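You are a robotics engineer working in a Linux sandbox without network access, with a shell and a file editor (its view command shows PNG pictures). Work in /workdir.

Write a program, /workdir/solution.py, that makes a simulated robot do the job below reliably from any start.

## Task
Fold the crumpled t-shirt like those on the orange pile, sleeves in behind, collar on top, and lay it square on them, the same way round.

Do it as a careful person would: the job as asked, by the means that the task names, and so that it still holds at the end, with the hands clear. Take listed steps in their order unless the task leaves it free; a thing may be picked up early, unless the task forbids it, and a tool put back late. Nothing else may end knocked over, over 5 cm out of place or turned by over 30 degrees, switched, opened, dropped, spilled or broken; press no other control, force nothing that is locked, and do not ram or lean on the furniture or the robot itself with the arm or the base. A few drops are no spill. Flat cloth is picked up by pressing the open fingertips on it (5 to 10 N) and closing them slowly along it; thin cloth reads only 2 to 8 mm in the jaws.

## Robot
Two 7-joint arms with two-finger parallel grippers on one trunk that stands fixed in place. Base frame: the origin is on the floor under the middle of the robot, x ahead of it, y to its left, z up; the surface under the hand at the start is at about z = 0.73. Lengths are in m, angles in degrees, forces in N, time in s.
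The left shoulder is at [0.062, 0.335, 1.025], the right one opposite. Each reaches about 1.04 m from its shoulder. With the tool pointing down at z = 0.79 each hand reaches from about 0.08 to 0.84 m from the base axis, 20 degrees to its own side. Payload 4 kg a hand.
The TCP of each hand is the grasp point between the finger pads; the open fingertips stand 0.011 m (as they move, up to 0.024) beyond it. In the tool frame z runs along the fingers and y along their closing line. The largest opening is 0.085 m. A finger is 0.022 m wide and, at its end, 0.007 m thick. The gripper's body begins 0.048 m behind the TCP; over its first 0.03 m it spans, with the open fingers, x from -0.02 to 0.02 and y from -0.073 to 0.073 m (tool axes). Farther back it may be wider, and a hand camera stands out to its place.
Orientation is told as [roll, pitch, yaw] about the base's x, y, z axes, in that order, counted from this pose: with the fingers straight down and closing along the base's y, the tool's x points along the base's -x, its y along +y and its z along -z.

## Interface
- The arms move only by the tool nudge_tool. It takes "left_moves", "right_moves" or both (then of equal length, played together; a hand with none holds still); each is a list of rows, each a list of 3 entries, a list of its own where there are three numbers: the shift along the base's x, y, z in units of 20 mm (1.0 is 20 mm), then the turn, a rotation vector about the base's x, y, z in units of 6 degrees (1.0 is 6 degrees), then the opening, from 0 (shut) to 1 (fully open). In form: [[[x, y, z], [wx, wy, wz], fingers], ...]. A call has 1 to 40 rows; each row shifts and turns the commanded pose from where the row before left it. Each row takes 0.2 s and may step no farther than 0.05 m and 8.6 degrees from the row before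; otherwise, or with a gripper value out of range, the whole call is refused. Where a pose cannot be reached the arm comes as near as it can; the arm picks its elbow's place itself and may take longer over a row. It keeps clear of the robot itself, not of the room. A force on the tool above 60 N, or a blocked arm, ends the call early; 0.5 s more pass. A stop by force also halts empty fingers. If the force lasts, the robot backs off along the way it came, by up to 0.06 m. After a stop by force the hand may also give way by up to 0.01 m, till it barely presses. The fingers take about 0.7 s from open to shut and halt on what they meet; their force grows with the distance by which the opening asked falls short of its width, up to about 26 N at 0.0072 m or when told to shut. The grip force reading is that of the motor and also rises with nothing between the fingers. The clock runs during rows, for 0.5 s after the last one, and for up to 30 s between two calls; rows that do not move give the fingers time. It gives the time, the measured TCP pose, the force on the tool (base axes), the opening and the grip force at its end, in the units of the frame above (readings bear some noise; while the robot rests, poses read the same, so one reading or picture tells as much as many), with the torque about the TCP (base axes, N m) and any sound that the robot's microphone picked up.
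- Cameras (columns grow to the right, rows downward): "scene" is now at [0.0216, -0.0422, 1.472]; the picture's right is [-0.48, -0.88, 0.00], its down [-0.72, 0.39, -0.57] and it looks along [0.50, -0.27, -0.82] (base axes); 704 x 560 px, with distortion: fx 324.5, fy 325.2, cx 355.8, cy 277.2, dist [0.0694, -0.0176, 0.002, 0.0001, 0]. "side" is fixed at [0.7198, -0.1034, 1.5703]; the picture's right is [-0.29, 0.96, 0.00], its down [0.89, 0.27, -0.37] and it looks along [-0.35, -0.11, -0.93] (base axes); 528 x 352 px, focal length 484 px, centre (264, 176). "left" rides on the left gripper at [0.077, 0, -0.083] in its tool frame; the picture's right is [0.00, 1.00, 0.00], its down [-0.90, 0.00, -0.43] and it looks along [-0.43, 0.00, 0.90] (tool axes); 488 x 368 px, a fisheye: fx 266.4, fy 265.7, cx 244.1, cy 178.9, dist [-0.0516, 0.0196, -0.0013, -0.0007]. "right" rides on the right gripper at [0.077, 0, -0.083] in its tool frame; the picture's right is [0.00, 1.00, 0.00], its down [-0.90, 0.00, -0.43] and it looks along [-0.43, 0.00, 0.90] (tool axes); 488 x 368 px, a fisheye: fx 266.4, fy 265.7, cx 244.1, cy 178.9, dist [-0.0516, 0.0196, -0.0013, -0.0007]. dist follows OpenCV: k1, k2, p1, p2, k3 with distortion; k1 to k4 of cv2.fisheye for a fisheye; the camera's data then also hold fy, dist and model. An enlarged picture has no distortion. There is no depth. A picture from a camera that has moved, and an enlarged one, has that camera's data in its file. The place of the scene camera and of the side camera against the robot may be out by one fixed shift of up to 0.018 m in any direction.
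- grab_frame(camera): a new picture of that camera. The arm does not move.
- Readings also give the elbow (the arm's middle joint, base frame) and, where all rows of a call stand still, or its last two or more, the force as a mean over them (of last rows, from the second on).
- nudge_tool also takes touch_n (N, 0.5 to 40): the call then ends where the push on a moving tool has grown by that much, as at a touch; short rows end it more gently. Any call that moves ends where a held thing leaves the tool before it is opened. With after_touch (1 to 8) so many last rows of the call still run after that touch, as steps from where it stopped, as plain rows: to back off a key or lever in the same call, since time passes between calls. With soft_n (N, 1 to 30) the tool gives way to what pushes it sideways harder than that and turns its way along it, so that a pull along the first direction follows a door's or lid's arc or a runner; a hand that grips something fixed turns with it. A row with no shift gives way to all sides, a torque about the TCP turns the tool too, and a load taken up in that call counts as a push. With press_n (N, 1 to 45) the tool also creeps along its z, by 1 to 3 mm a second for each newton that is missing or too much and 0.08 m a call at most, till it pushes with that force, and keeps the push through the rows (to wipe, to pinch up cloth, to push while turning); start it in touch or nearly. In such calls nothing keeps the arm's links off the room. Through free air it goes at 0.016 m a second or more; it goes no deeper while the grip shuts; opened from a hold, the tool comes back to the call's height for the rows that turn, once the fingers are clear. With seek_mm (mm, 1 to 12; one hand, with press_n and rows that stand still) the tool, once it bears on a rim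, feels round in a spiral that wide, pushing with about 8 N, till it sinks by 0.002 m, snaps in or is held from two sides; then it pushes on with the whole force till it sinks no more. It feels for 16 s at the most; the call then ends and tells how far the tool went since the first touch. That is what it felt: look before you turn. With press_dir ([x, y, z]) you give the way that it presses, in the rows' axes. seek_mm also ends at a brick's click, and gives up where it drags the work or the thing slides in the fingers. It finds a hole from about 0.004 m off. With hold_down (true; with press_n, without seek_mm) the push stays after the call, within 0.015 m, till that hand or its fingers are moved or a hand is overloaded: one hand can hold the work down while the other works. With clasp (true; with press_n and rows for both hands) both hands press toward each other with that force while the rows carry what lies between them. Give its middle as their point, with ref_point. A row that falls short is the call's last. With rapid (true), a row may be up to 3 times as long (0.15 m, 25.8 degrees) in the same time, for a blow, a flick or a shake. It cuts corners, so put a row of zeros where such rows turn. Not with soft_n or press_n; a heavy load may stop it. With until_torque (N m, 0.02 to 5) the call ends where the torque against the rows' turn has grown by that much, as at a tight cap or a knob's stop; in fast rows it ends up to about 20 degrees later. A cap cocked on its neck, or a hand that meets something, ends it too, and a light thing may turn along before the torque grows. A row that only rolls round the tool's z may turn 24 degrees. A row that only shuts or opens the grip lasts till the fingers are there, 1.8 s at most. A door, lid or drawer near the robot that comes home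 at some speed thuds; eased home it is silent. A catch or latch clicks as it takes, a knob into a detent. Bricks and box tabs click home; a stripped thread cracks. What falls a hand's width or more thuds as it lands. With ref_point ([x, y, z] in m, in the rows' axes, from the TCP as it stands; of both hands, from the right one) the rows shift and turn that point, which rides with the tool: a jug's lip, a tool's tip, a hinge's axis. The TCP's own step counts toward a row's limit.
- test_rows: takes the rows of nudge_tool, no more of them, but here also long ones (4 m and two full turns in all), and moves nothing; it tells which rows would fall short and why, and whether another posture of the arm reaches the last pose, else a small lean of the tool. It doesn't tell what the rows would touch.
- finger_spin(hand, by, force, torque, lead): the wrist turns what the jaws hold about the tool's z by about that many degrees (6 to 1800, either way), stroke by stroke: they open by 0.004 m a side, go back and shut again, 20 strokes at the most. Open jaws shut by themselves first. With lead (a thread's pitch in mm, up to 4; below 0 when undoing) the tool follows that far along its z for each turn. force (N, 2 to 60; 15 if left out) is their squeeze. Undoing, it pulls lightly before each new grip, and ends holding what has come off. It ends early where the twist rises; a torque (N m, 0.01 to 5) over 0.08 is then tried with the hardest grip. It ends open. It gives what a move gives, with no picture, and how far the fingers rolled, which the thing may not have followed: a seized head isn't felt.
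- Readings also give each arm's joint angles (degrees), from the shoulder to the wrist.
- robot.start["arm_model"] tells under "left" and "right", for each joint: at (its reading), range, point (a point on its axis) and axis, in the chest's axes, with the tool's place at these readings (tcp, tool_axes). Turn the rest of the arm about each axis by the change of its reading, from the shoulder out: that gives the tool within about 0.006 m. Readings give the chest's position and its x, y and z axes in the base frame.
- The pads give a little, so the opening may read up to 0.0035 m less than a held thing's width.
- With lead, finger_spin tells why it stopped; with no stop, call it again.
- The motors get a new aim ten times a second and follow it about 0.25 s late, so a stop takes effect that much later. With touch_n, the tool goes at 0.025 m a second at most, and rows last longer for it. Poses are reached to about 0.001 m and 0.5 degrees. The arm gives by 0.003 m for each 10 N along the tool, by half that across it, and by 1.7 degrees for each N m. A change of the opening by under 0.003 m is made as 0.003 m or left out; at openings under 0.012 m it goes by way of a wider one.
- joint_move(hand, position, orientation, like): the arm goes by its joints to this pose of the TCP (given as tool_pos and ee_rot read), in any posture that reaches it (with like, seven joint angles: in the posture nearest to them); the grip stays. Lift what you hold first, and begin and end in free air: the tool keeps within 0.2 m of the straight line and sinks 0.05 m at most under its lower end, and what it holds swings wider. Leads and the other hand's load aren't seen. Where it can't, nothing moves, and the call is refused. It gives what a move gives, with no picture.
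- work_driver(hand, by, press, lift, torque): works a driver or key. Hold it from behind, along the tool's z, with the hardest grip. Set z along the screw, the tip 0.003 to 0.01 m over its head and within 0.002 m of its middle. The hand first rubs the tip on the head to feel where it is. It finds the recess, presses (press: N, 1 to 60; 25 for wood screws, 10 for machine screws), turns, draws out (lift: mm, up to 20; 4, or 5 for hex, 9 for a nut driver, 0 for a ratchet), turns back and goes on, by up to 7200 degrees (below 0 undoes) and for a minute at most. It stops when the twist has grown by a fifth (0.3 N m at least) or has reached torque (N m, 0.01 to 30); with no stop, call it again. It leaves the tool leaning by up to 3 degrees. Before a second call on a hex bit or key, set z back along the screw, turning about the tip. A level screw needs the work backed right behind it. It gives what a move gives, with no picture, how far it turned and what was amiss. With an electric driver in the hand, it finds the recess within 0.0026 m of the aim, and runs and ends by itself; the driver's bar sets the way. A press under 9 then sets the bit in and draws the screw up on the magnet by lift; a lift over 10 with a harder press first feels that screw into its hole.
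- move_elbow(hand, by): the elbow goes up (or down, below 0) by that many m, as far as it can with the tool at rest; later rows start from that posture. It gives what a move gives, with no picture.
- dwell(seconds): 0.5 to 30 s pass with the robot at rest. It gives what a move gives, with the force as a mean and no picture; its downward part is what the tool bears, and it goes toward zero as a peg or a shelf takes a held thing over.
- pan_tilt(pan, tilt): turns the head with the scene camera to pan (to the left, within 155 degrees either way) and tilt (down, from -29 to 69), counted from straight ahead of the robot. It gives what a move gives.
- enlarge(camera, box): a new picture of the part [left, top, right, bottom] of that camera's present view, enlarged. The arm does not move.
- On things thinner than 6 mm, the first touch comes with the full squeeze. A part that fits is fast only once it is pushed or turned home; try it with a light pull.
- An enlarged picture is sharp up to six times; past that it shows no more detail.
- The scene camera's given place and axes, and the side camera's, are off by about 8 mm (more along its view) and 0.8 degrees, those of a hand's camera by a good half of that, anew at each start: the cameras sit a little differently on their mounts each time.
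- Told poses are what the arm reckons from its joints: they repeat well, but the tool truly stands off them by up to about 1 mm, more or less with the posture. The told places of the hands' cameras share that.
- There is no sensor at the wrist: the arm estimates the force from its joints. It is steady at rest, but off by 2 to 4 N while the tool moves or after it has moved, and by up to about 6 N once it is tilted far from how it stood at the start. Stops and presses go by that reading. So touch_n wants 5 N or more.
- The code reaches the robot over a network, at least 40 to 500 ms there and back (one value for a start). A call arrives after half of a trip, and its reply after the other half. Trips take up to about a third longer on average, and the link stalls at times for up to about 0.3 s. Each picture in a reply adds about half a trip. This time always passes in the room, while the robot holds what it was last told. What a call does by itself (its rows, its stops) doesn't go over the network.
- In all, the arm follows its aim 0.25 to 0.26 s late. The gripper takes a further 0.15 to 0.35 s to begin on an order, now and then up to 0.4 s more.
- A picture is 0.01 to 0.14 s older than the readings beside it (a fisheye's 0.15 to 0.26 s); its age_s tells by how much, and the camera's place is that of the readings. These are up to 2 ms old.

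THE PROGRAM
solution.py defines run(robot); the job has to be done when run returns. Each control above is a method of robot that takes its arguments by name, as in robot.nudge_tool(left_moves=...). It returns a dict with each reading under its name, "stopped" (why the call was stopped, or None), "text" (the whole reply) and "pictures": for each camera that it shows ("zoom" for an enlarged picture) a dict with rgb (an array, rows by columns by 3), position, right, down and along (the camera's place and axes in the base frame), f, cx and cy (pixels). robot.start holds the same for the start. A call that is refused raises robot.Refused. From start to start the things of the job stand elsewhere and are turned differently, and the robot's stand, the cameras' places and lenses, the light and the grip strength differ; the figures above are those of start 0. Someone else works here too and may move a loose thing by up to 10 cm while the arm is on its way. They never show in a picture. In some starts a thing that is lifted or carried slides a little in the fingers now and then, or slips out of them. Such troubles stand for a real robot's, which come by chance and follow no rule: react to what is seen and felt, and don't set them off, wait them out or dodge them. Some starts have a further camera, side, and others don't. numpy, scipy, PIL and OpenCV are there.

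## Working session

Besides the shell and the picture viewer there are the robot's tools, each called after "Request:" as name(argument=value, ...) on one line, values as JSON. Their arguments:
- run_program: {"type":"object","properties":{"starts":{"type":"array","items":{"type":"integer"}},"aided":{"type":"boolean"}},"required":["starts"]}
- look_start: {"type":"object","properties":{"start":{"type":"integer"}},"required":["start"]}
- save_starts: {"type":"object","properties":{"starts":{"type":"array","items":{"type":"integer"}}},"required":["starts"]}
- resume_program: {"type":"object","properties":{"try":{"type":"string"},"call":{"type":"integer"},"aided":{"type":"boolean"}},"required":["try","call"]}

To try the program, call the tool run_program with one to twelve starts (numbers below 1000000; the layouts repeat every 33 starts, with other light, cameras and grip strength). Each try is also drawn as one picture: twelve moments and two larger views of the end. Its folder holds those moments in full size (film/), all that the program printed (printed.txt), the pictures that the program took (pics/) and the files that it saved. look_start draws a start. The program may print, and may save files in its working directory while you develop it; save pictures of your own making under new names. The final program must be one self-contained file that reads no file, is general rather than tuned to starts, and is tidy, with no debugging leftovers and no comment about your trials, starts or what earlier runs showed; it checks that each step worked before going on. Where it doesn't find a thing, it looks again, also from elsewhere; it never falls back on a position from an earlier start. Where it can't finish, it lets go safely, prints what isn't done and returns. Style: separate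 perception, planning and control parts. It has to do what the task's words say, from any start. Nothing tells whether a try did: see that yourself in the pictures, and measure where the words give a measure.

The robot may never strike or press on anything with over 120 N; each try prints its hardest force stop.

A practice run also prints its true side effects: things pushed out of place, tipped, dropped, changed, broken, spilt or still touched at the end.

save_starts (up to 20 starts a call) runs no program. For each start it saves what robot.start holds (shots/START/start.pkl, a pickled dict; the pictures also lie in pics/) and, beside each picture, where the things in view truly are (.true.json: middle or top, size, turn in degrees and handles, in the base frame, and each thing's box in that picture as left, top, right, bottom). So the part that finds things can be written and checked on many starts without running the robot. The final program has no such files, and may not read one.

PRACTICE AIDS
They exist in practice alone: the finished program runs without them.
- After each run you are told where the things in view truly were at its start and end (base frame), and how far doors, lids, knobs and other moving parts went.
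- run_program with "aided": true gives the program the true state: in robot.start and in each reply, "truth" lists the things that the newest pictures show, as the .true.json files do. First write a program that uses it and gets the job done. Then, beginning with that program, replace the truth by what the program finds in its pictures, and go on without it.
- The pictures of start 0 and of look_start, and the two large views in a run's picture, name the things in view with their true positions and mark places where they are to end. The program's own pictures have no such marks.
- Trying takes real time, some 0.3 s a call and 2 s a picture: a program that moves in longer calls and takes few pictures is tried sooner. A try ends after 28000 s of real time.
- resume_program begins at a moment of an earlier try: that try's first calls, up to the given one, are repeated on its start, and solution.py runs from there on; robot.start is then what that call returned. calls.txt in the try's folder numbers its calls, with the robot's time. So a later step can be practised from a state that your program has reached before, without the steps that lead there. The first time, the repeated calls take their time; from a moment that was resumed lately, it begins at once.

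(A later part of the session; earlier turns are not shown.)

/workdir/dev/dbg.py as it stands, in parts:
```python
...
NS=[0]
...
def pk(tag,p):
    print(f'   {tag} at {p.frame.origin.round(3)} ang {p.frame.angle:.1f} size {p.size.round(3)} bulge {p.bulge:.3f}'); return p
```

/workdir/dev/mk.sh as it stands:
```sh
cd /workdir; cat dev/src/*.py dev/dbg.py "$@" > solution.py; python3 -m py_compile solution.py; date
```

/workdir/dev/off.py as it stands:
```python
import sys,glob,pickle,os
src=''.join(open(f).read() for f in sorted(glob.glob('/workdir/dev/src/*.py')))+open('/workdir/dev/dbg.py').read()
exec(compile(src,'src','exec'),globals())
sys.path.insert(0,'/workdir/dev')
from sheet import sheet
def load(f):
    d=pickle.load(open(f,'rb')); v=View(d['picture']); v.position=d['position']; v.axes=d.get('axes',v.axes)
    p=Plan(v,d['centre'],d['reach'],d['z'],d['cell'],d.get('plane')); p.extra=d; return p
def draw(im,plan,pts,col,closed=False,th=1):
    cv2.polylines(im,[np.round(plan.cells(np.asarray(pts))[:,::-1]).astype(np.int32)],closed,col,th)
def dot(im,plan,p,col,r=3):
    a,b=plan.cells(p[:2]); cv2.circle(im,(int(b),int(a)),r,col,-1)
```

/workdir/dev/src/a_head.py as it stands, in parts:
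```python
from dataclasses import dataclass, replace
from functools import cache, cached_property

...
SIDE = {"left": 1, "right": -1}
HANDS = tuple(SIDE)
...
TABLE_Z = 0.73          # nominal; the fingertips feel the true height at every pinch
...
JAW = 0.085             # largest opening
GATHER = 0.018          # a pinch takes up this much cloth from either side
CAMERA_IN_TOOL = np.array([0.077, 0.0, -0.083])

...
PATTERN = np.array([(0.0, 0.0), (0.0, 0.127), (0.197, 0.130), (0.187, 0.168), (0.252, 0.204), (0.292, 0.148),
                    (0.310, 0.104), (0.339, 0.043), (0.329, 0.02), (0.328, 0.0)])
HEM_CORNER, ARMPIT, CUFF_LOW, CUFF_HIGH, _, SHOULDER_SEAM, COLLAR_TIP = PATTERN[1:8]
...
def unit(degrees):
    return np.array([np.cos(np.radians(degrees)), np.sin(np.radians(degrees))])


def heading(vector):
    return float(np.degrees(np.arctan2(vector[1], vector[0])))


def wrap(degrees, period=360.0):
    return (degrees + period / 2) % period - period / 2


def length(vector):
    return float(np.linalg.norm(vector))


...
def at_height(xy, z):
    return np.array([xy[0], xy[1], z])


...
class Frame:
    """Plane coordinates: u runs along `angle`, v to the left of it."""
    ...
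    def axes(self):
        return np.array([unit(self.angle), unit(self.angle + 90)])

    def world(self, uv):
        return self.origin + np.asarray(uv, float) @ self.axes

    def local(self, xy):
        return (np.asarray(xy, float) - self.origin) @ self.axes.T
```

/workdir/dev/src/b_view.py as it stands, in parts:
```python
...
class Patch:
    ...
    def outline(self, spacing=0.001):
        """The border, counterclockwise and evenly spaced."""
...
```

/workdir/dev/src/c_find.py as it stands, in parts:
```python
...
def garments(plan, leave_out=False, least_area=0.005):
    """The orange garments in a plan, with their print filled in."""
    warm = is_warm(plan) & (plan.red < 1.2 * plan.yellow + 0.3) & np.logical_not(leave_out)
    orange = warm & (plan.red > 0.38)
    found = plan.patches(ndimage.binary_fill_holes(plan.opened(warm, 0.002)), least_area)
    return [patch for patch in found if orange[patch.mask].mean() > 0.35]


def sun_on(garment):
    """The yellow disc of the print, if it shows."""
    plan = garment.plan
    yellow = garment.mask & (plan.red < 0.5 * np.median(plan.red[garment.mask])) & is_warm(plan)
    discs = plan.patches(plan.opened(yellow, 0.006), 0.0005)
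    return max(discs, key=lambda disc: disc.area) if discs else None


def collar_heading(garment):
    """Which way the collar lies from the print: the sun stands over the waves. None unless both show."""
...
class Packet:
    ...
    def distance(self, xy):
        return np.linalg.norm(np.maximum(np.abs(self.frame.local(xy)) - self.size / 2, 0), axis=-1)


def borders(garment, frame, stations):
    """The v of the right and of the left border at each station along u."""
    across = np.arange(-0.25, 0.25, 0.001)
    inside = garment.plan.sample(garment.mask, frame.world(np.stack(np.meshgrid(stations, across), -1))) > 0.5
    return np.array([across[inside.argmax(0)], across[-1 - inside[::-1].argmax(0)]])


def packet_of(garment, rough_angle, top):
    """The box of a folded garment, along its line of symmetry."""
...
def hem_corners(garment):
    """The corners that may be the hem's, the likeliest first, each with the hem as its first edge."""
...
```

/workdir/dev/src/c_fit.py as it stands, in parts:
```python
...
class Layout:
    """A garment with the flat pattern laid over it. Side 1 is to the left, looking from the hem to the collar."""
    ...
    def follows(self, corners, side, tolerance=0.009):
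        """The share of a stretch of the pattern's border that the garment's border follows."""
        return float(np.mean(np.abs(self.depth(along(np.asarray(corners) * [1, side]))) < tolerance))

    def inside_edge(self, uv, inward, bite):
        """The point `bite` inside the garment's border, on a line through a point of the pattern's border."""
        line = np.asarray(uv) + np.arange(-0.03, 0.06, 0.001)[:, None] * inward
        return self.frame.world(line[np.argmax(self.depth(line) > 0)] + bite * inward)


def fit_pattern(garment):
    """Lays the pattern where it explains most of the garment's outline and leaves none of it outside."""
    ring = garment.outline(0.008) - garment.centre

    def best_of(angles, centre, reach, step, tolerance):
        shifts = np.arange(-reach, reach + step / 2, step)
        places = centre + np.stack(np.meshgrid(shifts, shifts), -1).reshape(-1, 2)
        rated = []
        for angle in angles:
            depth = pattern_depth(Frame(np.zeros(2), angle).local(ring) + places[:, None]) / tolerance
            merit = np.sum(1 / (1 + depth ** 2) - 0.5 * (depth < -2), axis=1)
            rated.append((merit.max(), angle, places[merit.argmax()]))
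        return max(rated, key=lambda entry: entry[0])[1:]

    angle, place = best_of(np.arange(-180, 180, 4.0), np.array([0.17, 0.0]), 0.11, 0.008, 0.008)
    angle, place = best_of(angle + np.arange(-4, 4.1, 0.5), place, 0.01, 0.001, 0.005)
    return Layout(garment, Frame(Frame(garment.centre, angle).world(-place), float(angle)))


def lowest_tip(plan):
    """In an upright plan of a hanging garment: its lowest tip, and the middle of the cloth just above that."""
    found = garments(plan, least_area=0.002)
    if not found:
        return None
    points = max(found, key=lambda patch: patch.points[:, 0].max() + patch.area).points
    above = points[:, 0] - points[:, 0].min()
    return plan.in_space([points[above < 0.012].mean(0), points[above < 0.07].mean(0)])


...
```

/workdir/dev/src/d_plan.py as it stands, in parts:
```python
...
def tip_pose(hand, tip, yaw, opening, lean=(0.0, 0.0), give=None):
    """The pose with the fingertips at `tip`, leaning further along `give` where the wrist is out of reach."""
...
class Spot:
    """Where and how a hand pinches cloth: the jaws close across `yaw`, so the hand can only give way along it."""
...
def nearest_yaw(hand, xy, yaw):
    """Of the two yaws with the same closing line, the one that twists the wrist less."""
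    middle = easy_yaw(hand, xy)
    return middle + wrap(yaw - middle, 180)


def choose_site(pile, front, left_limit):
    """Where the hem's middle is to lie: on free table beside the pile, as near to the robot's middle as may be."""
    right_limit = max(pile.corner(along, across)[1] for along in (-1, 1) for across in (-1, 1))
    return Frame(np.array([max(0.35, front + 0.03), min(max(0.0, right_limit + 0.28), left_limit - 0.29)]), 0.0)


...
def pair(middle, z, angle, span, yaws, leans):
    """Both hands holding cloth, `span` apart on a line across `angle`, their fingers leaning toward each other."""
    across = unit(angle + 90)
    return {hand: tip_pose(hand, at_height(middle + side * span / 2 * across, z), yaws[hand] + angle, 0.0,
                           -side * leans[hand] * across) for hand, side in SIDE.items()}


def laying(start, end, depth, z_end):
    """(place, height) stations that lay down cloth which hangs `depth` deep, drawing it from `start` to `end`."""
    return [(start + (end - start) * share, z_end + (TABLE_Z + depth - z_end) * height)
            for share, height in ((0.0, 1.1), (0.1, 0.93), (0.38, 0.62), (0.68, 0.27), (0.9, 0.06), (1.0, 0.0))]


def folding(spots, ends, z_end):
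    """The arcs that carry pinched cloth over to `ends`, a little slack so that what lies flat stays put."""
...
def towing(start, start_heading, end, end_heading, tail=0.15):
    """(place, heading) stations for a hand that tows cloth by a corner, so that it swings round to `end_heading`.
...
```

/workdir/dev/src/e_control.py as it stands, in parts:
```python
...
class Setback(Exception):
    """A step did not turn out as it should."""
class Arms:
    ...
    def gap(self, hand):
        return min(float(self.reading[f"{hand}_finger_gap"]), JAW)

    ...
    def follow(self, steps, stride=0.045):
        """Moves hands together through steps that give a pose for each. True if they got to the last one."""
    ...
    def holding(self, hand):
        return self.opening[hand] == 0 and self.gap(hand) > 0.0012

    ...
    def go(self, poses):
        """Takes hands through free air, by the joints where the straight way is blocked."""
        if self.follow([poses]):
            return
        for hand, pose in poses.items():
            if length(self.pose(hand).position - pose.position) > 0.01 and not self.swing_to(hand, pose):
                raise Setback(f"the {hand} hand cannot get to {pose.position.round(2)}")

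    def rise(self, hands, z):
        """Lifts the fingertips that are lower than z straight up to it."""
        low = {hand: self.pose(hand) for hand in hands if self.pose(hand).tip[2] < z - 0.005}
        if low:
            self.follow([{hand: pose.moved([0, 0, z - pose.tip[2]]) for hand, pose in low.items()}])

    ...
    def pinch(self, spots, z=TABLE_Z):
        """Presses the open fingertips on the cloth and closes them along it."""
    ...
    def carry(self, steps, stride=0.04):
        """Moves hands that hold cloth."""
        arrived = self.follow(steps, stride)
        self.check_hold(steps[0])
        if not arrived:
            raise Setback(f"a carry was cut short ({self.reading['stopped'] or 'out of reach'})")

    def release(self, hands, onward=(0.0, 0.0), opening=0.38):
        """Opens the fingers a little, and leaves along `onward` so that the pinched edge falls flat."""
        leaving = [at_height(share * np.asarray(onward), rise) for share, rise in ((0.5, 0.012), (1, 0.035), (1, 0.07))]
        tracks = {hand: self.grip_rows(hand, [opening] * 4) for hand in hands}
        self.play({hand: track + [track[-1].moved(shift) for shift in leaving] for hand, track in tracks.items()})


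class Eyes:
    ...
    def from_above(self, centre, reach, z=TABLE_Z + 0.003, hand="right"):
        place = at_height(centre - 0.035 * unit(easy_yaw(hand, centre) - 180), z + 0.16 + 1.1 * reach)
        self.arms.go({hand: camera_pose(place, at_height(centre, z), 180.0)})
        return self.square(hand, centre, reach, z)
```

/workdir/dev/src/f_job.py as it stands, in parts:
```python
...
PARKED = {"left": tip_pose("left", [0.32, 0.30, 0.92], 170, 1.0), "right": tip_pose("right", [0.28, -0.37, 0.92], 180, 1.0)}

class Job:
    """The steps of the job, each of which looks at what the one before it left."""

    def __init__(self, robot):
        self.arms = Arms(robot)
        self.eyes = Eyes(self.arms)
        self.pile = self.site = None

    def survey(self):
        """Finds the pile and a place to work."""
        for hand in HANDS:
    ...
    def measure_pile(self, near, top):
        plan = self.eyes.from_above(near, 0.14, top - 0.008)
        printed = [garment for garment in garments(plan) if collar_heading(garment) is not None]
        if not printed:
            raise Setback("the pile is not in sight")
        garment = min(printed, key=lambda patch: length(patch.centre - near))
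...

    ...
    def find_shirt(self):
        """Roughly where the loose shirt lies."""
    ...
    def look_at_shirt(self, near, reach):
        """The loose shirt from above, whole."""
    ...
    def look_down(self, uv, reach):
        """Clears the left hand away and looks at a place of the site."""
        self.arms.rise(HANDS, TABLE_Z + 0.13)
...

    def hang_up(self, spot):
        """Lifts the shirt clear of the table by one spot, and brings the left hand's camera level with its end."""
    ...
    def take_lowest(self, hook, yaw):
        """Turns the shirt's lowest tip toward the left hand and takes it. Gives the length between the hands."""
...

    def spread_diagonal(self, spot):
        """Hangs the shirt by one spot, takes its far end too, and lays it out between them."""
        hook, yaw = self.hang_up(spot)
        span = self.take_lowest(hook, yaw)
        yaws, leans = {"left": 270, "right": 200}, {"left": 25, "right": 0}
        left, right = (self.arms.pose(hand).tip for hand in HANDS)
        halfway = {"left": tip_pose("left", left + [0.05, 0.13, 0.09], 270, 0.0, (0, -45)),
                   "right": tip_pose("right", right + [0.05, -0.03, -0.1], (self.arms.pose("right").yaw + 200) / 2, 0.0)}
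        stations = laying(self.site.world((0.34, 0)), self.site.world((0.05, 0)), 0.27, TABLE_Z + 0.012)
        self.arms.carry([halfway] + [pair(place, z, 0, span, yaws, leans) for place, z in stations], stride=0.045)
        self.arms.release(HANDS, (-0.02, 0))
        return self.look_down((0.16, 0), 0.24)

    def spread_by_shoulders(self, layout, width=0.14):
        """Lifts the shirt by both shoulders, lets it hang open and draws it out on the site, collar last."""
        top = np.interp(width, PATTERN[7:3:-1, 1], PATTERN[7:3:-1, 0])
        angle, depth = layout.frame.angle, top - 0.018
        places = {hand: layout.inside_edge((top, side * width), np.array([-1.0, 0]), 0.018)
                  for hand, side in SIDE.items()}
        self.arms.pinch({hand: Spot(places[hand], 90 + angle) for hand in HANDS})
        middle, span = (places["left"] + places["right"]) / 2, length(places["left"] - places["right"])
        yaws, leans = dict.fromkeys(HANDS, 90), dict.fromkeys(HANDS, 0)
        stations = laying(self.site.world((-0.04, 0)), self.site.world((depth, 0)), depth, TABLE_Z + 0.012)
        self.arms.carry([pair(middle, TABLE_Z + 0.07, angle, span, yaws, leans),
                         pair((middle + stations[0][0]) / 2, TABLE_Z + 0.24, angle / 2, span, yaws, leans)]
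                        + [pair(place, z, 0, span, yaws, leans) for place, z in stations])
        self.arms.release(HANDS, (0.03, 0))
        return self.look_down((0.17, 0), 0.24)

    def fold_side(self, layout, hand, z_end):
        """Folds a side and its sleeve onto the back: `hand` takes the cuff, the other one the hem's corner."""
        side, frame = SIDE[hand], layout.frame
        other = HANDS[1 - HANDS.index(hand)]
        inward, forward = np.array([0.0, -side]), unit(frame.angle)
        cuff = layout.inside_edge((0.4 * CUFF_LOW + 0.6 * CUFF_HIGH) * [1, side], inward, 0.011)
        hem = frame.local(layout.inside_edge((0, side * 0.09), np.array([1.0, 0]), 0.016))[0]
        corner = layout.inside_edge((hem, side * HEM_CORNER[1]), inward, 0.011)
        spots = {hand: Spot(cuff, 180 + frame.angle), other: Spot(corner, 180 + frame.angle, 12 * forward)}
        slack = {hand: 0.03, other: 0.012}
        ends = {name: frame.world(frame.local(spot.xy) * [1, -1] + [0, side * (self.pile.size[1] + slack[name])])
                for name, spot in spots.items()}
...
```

View /workdir/dev/v/a.png

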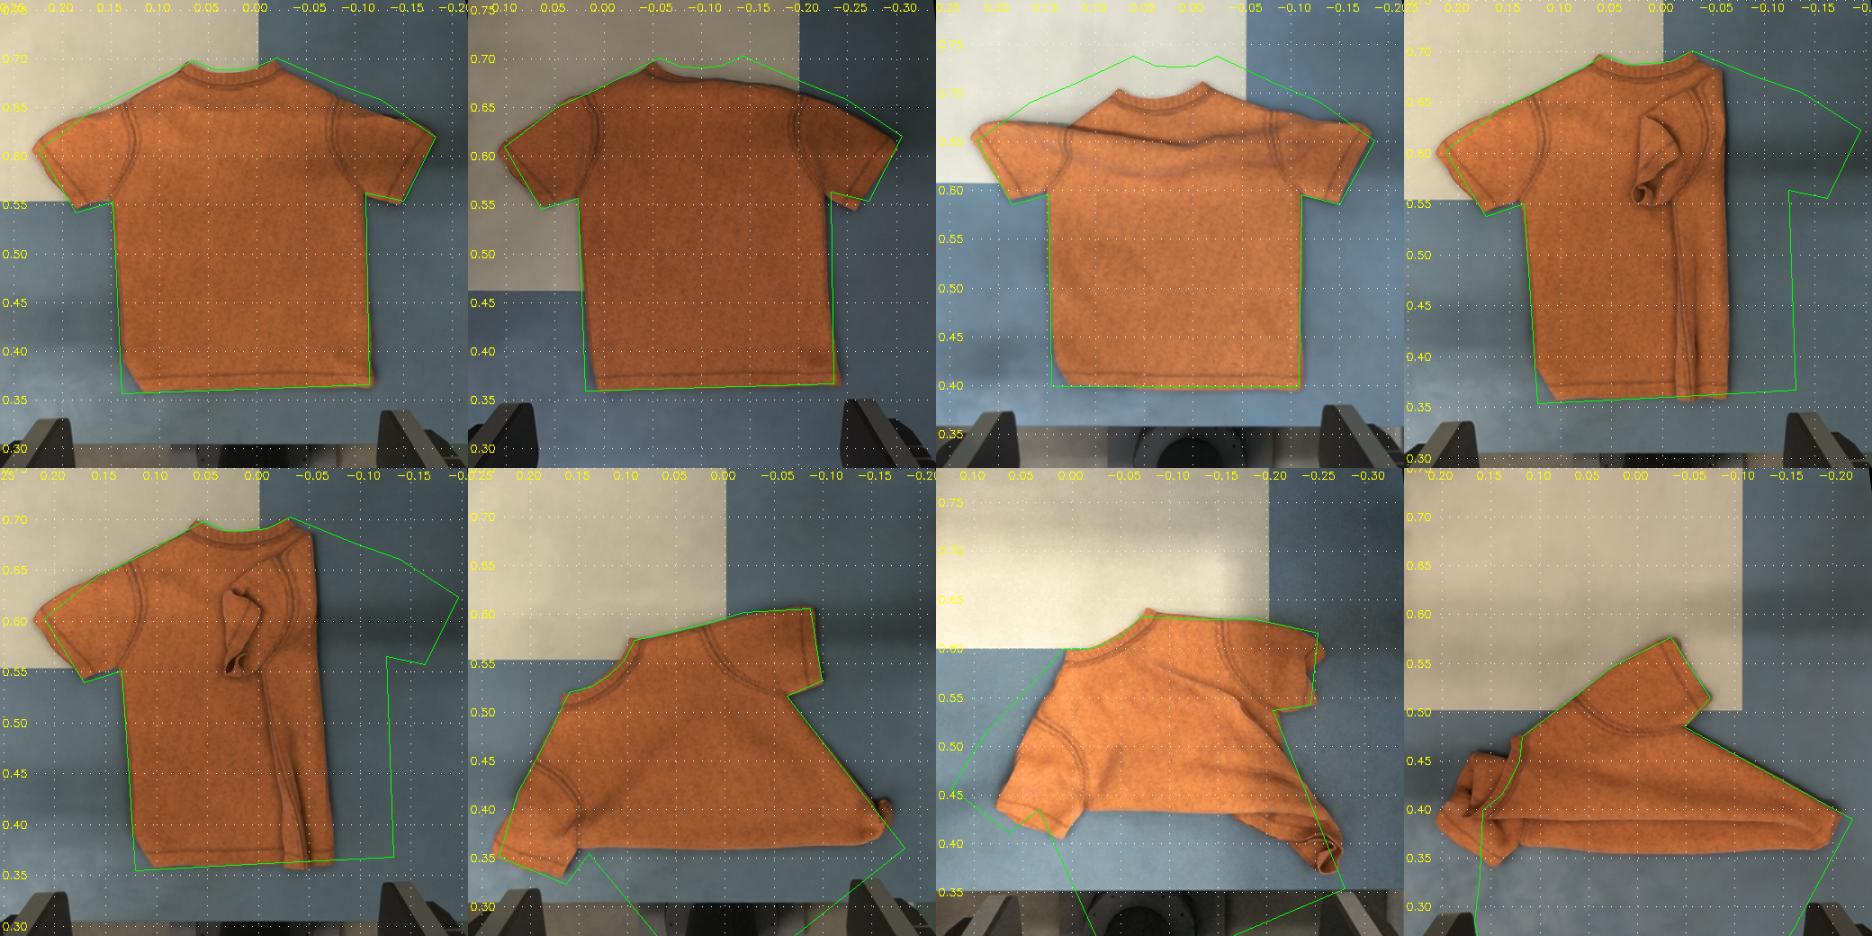

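```bash
cd /workdir && python3 - <<'E'
p='dev/src/c_fit.py'; s=open(p).read()
s=s.replace('''        return self.frame.world(line[np.argmax(self.depth(line) > 0)] + bite * inward)
''','''        return self.frame.world(line[np.argmax(self.depth(line) > 0)] + bite * inward)

    def shoulder(self, side):
        """The pattern swung about the neck onto one shoulder and its sleeve, or None if they don't lie open."""
        neck, swung = self.frame.world(PATTERN[-1]), []
        for angle in self.frame.angle + np.array(sorted(range(-30, 31, 2), key=abs)):
            swung.append(Layout(self.garment, Frame(Frame(neck, angle).world(-PATTERN[-1]), angle)))
        best = max(swung, key=lambda layout: sum(layout.follows(PATTERN[3:], side, t) for t in (0.006, 0.012)))
        sleeve_out = best.depth(np.array([[0.235, side * 0.165]]))[0] > 0
        return best if sleeve_out and best.follows(PATTERN[5:8], side, 0.025) > 0.9 \\
            and best.follows(PATTERN[3:], side, 0.015) > 0.55 else None

    def is_flat(self, side):
        """Whether one half lies spread out, from the hem to the collar."""
        return all(self.follows(stretch, side, 0.014) > 0.7
                   for stretch in (PATTERN[:2], PATTERN[1:3], PATTERN[3:5], PATTERN[6:]))

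    def is_folded(self, side, crease):
        """Whether one side is folded in along a straight crease."""
        border = side * borders(self.garment, self.frame, np.linspace(0.03, 0.29, 14))[(side + 1) // 2]
        return bool(np.all(np.abs(border - crease) < 0.022))
''')
s=s.replace('''def lowest_tip(plan):''','''def tip_near(garment, xy):
    """The end of a garment that sticks out toward xy, and the way into the cloth from there."""
    ring = garment.outline()
    ring = ring[np.linalg.norm(ring - xy, axis=1) < np.linalg.norm(ring - xy, axis=1).min() + 0.04]
    tip = ring[np.linalg.norm(ring - garment.centre, axis=1).argmax()]
    inward = garment.points[np.linalg.norm(garment.points - tip, axis=1) < 0.04].mean(0) - tip
    return tip, inward / length(inward)


def lowest_tip(plan):''')
open(p,'w').write(s)

p='dev/src/d_plan.py'; s=open(p).read()
s=s.replace('''def choose_site(''','''def hanging_spot(garment, layout, last_end):
    """Where to lift a shirt that isn't spread: best by the hem's corner on its wearer's right, else by any end."""
    side = -1 if sun_on(garment) is None else 1
    if all(layout.follows(stretch, side, 0.014) > 0.7 for stretch in (PATTERN[:2], PATTERN[1:3])):
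        hem, seam = -side * layout.frame.axes[1], layout.frame.axes[0]
        point = layout.frame.world(HEM_CORNER * [1, side])
    else:
        corners = [corner for merit, corner in hem_corners(garment) if merit > 2]
        if last_end is not None or not corners:
            far = garment.points[np.linalg.norm(garment.points - garment.centre, axis=1).argmax()]
            tip, inward = tip_near(garment, far if last_end is None else last_end)
            return Spot(tip + 0.018 * inward, nearest_yaw("right", tip, heading(inward) + 90))
        point, (hem, seam) = corners[0].point, corners[0].edges
    return Spot(point + 0.02 * seam + 0.013 * hem, nearest_yaw("right", point, heading(hem)))


def choose_site(''')
open(p,'w').write(s)

p='dev/src/f_job.py'; s=open(p).read()
a=s.index('    def spread_diagonal'); s=s[:a]+'''    def spread_diagonal(self, spot):
        """Hangs the shirt by one spot, takes its far end too, and lays it out between them."""
        self.next_end = None
        hook, yaw = self.hang_up(spot)
        span = self.take_lowest(hook, yaw)
        yaws, leans = {"left": 270, "right": 200}, {"left": 25, "right": 0}
        left, right = (self.arms.pose(hand).tip for hand in HANDS)
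        halfway = {"left": tip_pose("left", left + [0.05, 0.13, 0.09], 270, 0.0, (0, -45)),
                   "right": tip_pose("right", right + [0.05, -0.03, -0.1], (self.arms.pose("right").yaw + 200) / 2, 0.0)}
        stations = laying(self.site.world((0.34, 0)), self.site.world((0.05, 0)), 0.27, TABLE_Z + 0.012)
        self.arms.carry([halfway] + [pair(place, z, 0, span, yaws, leans) for place, z in stations], stride=0.045)
        self.next_end = self.arms.pose("right" if span > 0.345 else "left").tip[:2]
        self.arms.release(HANDS, (-0.02, 0))
        return self.look_down((0.16, 0), 0.24)

    def spread_by_shoulders(self, shoulders, width=0.14):
        """Lifts the shirt by both shoulders, lets it hang open and draws it out on the site, collar last."""
        self.next_end = None
        top = np.interp(width, PATTERN[7:3:-1, 1], PATTERN[7:3:-1, 0])
        places = {hand: shoulders[hand].inside_edge((top, side * width), np.array([-1.0, 0]), 0.018)
                  for hand, side in SIDE.items()}
        middle, across = (places["left"] + places["right"]) / 2, places["left"] - places["right"]
        angle, depth = wrap(heading(across) - 90), top - 0.018
        self.arms.pinch({hand: Spot(places[hand], 90 + angle) for hand in HANDS})
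        yaws, leans = dict.fromkeys(HANDS, 90), dict.fromkeys(HANDS, 0)
        stations = laying(self.site.world((-0.04, 0)), self.site.world((depth, 0)), depth, TABLE_Z + 0.012)
        self.arms.carry([pair(middle, TABLE_Z + 0.07, angle, length(across), yaws, leans),
                         pair((middle + stations[0][0]) / 2, TABLE_Z + 0.24, angle / 2, 2 * width, yaws, leans)]
                        + [pair(place, z, 0, 2 * width, yaws, leans) for place, z in stations])
        self.arms.release(HANDS, (0.03, 0))
        return self.look_down((0.17, 0), 0.24)

    def spread(self, shirt):
        """One step toward a shirt that lies flat on its face."""
        layout = fit_pattern(shirt)
        shoulders = {hand: layout.shoulder(side) for hand, side in SIDE.items()}
        flat_on_back = sun_on(shirt) is not None and layout.is_flat(1)
        if all(shoulders.values()) and -30 < wrap(layout.frame.angle) < 55 and not flat_on_back and self.shakes < 3:
            self.shakes += 1
            return self.spread_by_shoulders(shoulders)
        self.shakes = 0
        return self.spread_diagonal(hanging_spot(shirt, layout, self.next_end))

    def fold_side(self, shirt, hand):
        """Folds a side and its sleeve onto the back: `hand` takes the cuff, the other one the hem's corner."""
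        layout, side, other = fit_pattern(shirt), SIDE[hand], HANDS[1 - HANDS.index(hand)]
        frame, inward = layout.frame, np.array([0.0, -side])
        cuff = layout.inside_edge((0.4 * CUFF_LOW + 0.6 * CUFF_HIGH) * [1, side], inward, 0.011)
        seam = frame.local(layout.inside_edge((0.06, side * HEM_CORNER[1]), inward, 0.011))[1]
        corner = layout.inside_edge((0, seam), np.array([1.0, 0]), 0.016)
        spots = {hand: Spot(cuff, 180 + frame.angle), other: Spot(corner, 180 + frame.angle, 12 * frame.axes[0])}
        slack = {hand: 0.033, other: 0.022}
        ends = {name: frame.world(frame.local(spot.xy) * [1, -1] + [0, side * (self.pile.size[1] + slack[name])])
                for name, spot in spots.items()}
        self.arms.pinch(spots)
        self.arms.carry(folding(spots, ends, TABLE_Z + 0.02), stride=0.03)
        self.arms.release(HANDS, 0.02 * inward @ frame.axes, 0.45)
        return self.look_down((0.17, 0), 0.24)

    def fold_hem(self, shirt):
        """Folds the lower half of the strip onto the back."""
        strip = packet_of(shirt, self.site.angle, TABLE_Z)
        layout = Layout(shirt, Frame(strip.corner(-1, 0), strip.frame.angle))
        frame, spots, ends = layout.frame, {}, {}
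        for (hand, side), border in zip(SIDE.items(), borders(shirt, frame, [0.03])[::-1, 0]):
            v = side * max(side * border - 0.02, 0.052)
            place = layout.inside_edge((0, v), np.array([1.0, 0]), 0.012)
            spots[hand] = Spot(place, 180 + side * 90 + frame.angle, -side * 15 * frame.axes[1])
            ends[hand] = frame.world((strip.size[0] - 0.027, v))
        self.arms.pinch(spots)
        self.arms.carry(folding(spots, ends, TABLE_Z + 0.03), stride=0.03)
        self.arms.release(HANDS, 0.02 * frame.axes[0], 0.5)
        return self.look_down((0.25, 0), 0.16)

    def turn_over(self, shirt):
        """Lifts the packet by its fold and draws it out face up, the collar toward the robot."""
        packet = packet_of(shirt, self.site.angle, TABLE_Z)
        layout = Layout(shirt, Frame(packet.corner(-1, 0), packet.frame.angle))
        frame, v = layout.frame, max(packet.size[1] / 2 - 0.02, 0.055)
        yaws, leans = {"left": 270, "right": 90}, dict.fromkeys(HANDS, 15)
        places = {hand: layout.inside_edge((0, side * v), np.array([1.0, 0]), 0.008) for hand, side in SIDE.items()}
        self.arms.pinch({hand: Spot(places[hand], yaws[hand] + frame.angle, -side * 15 * frame.axes[1], 0.45)
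                         for hand, side in SIDE.items()})
        middle = (places["left"] + places["right"]) / 2
        lifting = [pair(middle + u * frame.axes[0], TABLE_Z + z, frame.angle, 2 * v, yaws, leans)
                   for u, z in ((0, 0.03), (0.01, 0.09), (0.02, 0.145), (0.01, 0.195))]
        lowering = [pair(self.site.world((u, -0.02)), TABLE_Z + z, 0, 2 * v, yaws, leans) for u, z in
                    ((-0.03, 0.19), (-0.01, 0.15), (0.04, 0.12), (0.095, 0.07), (0.13, 0.035), (0.18, 0.025))]
        self.arms.carry(lifting + lowering, stride=0.03)
        self.arms.release(HANDS, (0.01, 0), 0.6)
        return self.look_down((0.13, -0.02), 0.16)

    def stack(self, shirt):
        """Tows the packet round by a corner of its fold and up onto the pile."""
        packet = packet_of(shirt, collar_heading(shirt), TABLE_Z)
        self.measure_pile(self.pile.frame.origin, self.pile.top)
        place = Layout(shirt, packet.frame).inside_edge(-packet.size / 2, unit(45), 0.018)
        way = wrap(packet.frame.angle - 135)
        stations = towing(place, way, self.pile.frame.world(packet.frame.local(place)), self.pile.frame.angle - 133)
        self.arms.pinch({"right": Spot(place, way + 270, opening=0.45)})
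        steps = []
        for xy, way in stations[1:]:
            z = np.interp(self.pile.distance(xy), [0, 0.1], [self.pile.top + 0.064, TABLE_Z + 0.018])
            z = min(z, self.pile.top + 0.04 + 0.4 * length(xy - stations[-1][0]))
            steps.append({"right": tip_pose("right", at_height(xy, z), way + 270, 0.0)})
        self.arms.carry(steps, stride=0.03)
        self.arms.release(["right"], opening=0.55)

    def is_ready_for(self, stage, shirt):
        """Whether the shirt lies as it has to for a stage of the work."""
        width, face_up = self.pile.size[1], collar_heading(shirt)
        if stage == Stage.SPREAD:
            return True
        if (face_up is not None) != (stage == Stage.STACK):
            return False
        if stage in (Stage.RIGHT_SIDE, Stage.LEFT_SIDE):
            layout = fit_pattern(shirt)
            placed = abs(wrap(layout.frame.angle)) < 15 and length(layout.frame.origin - self.site.origin) < 0.07
            right = layout.is_flat(-1) if stage == Stage.RIGHT_SIDE else layout.is_folded(-1, width / 2)
            return placed and right and layout.is_flat(1)
        packet = packet_of(shirt, face_up or self.site.angle, TABLE_Z)
        size = np.array([0.345 if stage == Stage.HEM else self.pile.size[0] + 0.012, width])
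        return bool(np.all(np.abs(packet.size - size) < 0.02)) and packet.bulge < 0.015

    def let_go(self):
        """Frees the hands without dropping the shirt: what hangs is laid down on the site first."""
        holders = [hand for hand in HANDS if self.arms.holding(hand) and self.arms.pose(hand).tip[2] > TABLE_Z + 0.05]
        carrier = holders[-1] if holders else None
        others = [hand for hand in HANDS if hand != carrier]
        self.arms.release(others)
        if carrier:
            self.arms.rise(others, TABLE_Z + 0.15)
            self.arms.go({hand: PARKED[hand] for hand in others})
            pose = self.arms.pose(carrier)
            stations = laying(self.site.world((0.3, 0)), self.site.world((0.05, 0)), pose.tip[2] - TABLE_Z,
                              TABLE_Z + 0.03)
            self.arms.follow([{carrier: tip_pose(carrier, at_height(xy, z), 180, 0.0)} for xy, z in stations[1:]])
            self.next_end = self.arms.pose(carrier).tip[:2]
            self.arms.release([carrier])

    def work(self):
        """Goes through the stages. One that miscarries is done again, or the shirt is spread out anew."""
        steps = {Stage.SPREAD: self.spread, Stage.RIGHT_SIDE: lambda shirt: self.fold_side(shirt, "right"),
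                 Stage.LEFT_SIDE: lambda shirt: self.fold_side(shirt, "left"), Stage.HEM: self.fold_hem,
                 Stage.TURN_OVER: self.turn_over, Stage.STACK: self.stack}
        self.survey()
        stage, shirt = Stage.SPREAD, self.look_at_shirt(self.find_shirt(), 0.15)
        for _ in range(MOST_STEPS):
            stage = next(candidate for candidate in (min(stage + 1, Stage.STACK), stage, Stage.SPREAD)
                         if self.is_ready_for(candidate, shirt))
            try:
                shirt = steps[stage](shirt)
            except Setback as reason:
                print(f"Trying again, as {reason}.")
                self.let_go()
                shirt = self.look_at_shirt(self.find_shirt(), 0.2)
            if shirt is None:
                return
        raise Setback("the shirt would not fold neatly")
'''
s=s.replace('''class Job:
''','''MOST_STEPS = 14


class Stage(IntEnum):
    SPREAD, RIGHT_SIDE, LEFT_SIDE, HEM, TURN_OVER, STACK = range(6)


class Job:
''').replace("        self.pile = self.site = None\n","        self.pile = self.site = None\n        self.next_end = None    # where an end of the shirt was last laid down\n        self.shakes = 0         # how often in a row it has been spread by its shoulders\n")
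open(p,'w').write(s)
p='dev/src/a_head.py'; s=open(p).read()
s=s.replace("from functools","from enum import IntEnum\nfrom functools").replace("GATHER = 0.018          # a pinch takes up this much cloth from either side\n","")
open(p,'w').write(s)
E
cat > dev/e5.py <<'E'
def trace(name):
    f=getattr(Job,name)
    def g(self,*a,**k):
        n=NS[0]; extra=''
        if name in('fold_hem','turn_over','stack'):
            p=packet_of(a[0],collar_heading(a[0]) or 0,0.74); extra=f'ang {p.frame.angle:.0f} size {p.size.round(3)} b {p.bulge:.3f}'
        print(f"{name} o{n} t={self.arms.reading['time_s']:.0f} {extra}",flush=True); return f(self,*a,**k)
    setattr(Job,name,g)
for n in ('spread_diagonal','spread_by_shoulders','fold_side','fold_hem','turn_over','stack'): trace(n)
_tl=Job.take_lowest
def tl(self,*a):
    s=_tl(self,*a); print(f"   span {s:.3f} gaps {self.arms.gap('left')} {self.arms.gap('right')}"); side(self.arms,self.arms.pose('left').tip+[0,0,0.08],0.2); return s
Job.take_lowest=tl
def finish(J):
    A,Y,robot=J.arms,J.eyes,J.arms.robot
    p=Y.from_above(J.pile.frame.origin,0.14,0.80); g=max(garments(p),key=lambda g:g.area); pk('pile',J.pile); pk('end',packet_of(g,collar_heading(g),0.81))
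    A.go(PARKED); robot.pan_tilt(pan=-25,tilt=48); side(A,[*g.centre,0.8])
def run(robot):
    J=Job(robot); J.work(); finish(J)
E
cat > /tmp/t.py <<'E'
exec(open('/workdir/dev/off.py').read())
for f in ['028_start7/o_06sq','028_start8/o_06sq','027_start11/o_04sq','030_start7/o_02sq','028_start7/o_05sq','028_start8/o_05sq','028_start26/o_05sq','028_start0/o_05sq','028_start0/o_01sq','028_start26/o_01sq']:
    p=load(f'runs/{f}.pkl'); g=max(garments(p),key=lambda g:g.area); L=fit_pattern(g)
    sh=[L.shoulder(s) for s in (1,-1)]
    print(f,L.frame.angle,[L.is_flat(s) for s in (1,-1)],L.is_folded(-1,0.0795),[x and x.frame.angle for x in sh],hanging_spot(g,L,None),hanging_spot(g,L,np.array([0.4,-0.3])).xy)
E
python3 /tmp/t.py; sh dev/mk.sh dev/e5.py
```

```text
028_start7/o_06sq 2.0 [True, True] False [np.float64(2.0), np.float64(-2.0)] Spot(xy=array([ 0.38504778, -0.10163716]), yaw=272.0, lean=(0.0, 0.0), opening=0.42) [ 0.38504778 -0.10163716]
028_start8/o_06sq 1.5 [True, False] False [np.float64(1.5), np.float64(-2.5)] Spot(xy=array([ 0.38608838, -0.2218299 ]), yaw=271.5, lean=(0.0, 0.0), opening=0.42) [ 0.38608838 -0.2218299 ]
027_start11/o_04sq 0.0 [False, False] False [np.float64(20.0), None] Spot(xy=array([ 0.41870801, -0.09558386]), yaw=270.0, lean=(0.0, 0.0), opening=0.42) [ 0.41870801 -0.09558386]
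030_start7/o_02sq 3.0 [True, False] True [np.float64(1.0), None] Spot(xy=array([ 0.37996304, -0.05033938]), yaw=265.10289982252004, lean=(0.0, 0.0), opening=0.42) [ 0.37253161 -0.04935289]
028_start7/o_05sq 38.5 [False, False] False [np.float64(36.5), np.float64(38.5)] Spot(xy=array([0.36233541, 0.22138939]), yaw=203.6396207859583, lean=(0.0, 0.0), opening=0.42) [ 0.38991238 -0.15216299]
028_start8/o_05sq 36.5 [False, False] False [np.float64(36.5), np.float64(36.5)] Spot(xy=array([ 0.38528395, -0.28486551]), yaw=170.3729446982578, lean=(0.0, 0.0), opening=0.42) [ 0.38528395 -0.28486551]
028_start26/o_05sq 23.0 [False, False] False [np.float64(37.0), np.float64(23.0)] Spot(xy=array([ 0.38844666, -0.26067281]), yaw=123.72702756181025, lean=(0.0, 0.0), opening=0.42) [ 0.38844666 -0.26067281]
028_start0/o_05sq 62.0 [False, False] False [None, np.float64(62.0)] Spot(xy=array([ 0.38935442, -0.19089971]), yaw=192.66284769419644, lean=(0.0, 0.0), opening=0.42) [ 0.38935442 -0.19089971]
028_start0/o_01sq -2.0 [False, False] False [None, None] Spot(xy=array([ 0.6391576 , -0.23731664]), yaw=166.87427191671537, lean=(0.0, 0.0), opening=0.42) [ 0.559121   -0.25870092]
028_start26/o_01sq 19.0 [False, False] False [None, None] Spot(xy=array([ 0.76456206, -0.34987483]), yaw=188.42104630400647, lean=(0.0, 0.0), opening=0.42) [ 0.66752816 -0.23146167]
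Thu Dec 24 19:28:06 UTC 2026
```

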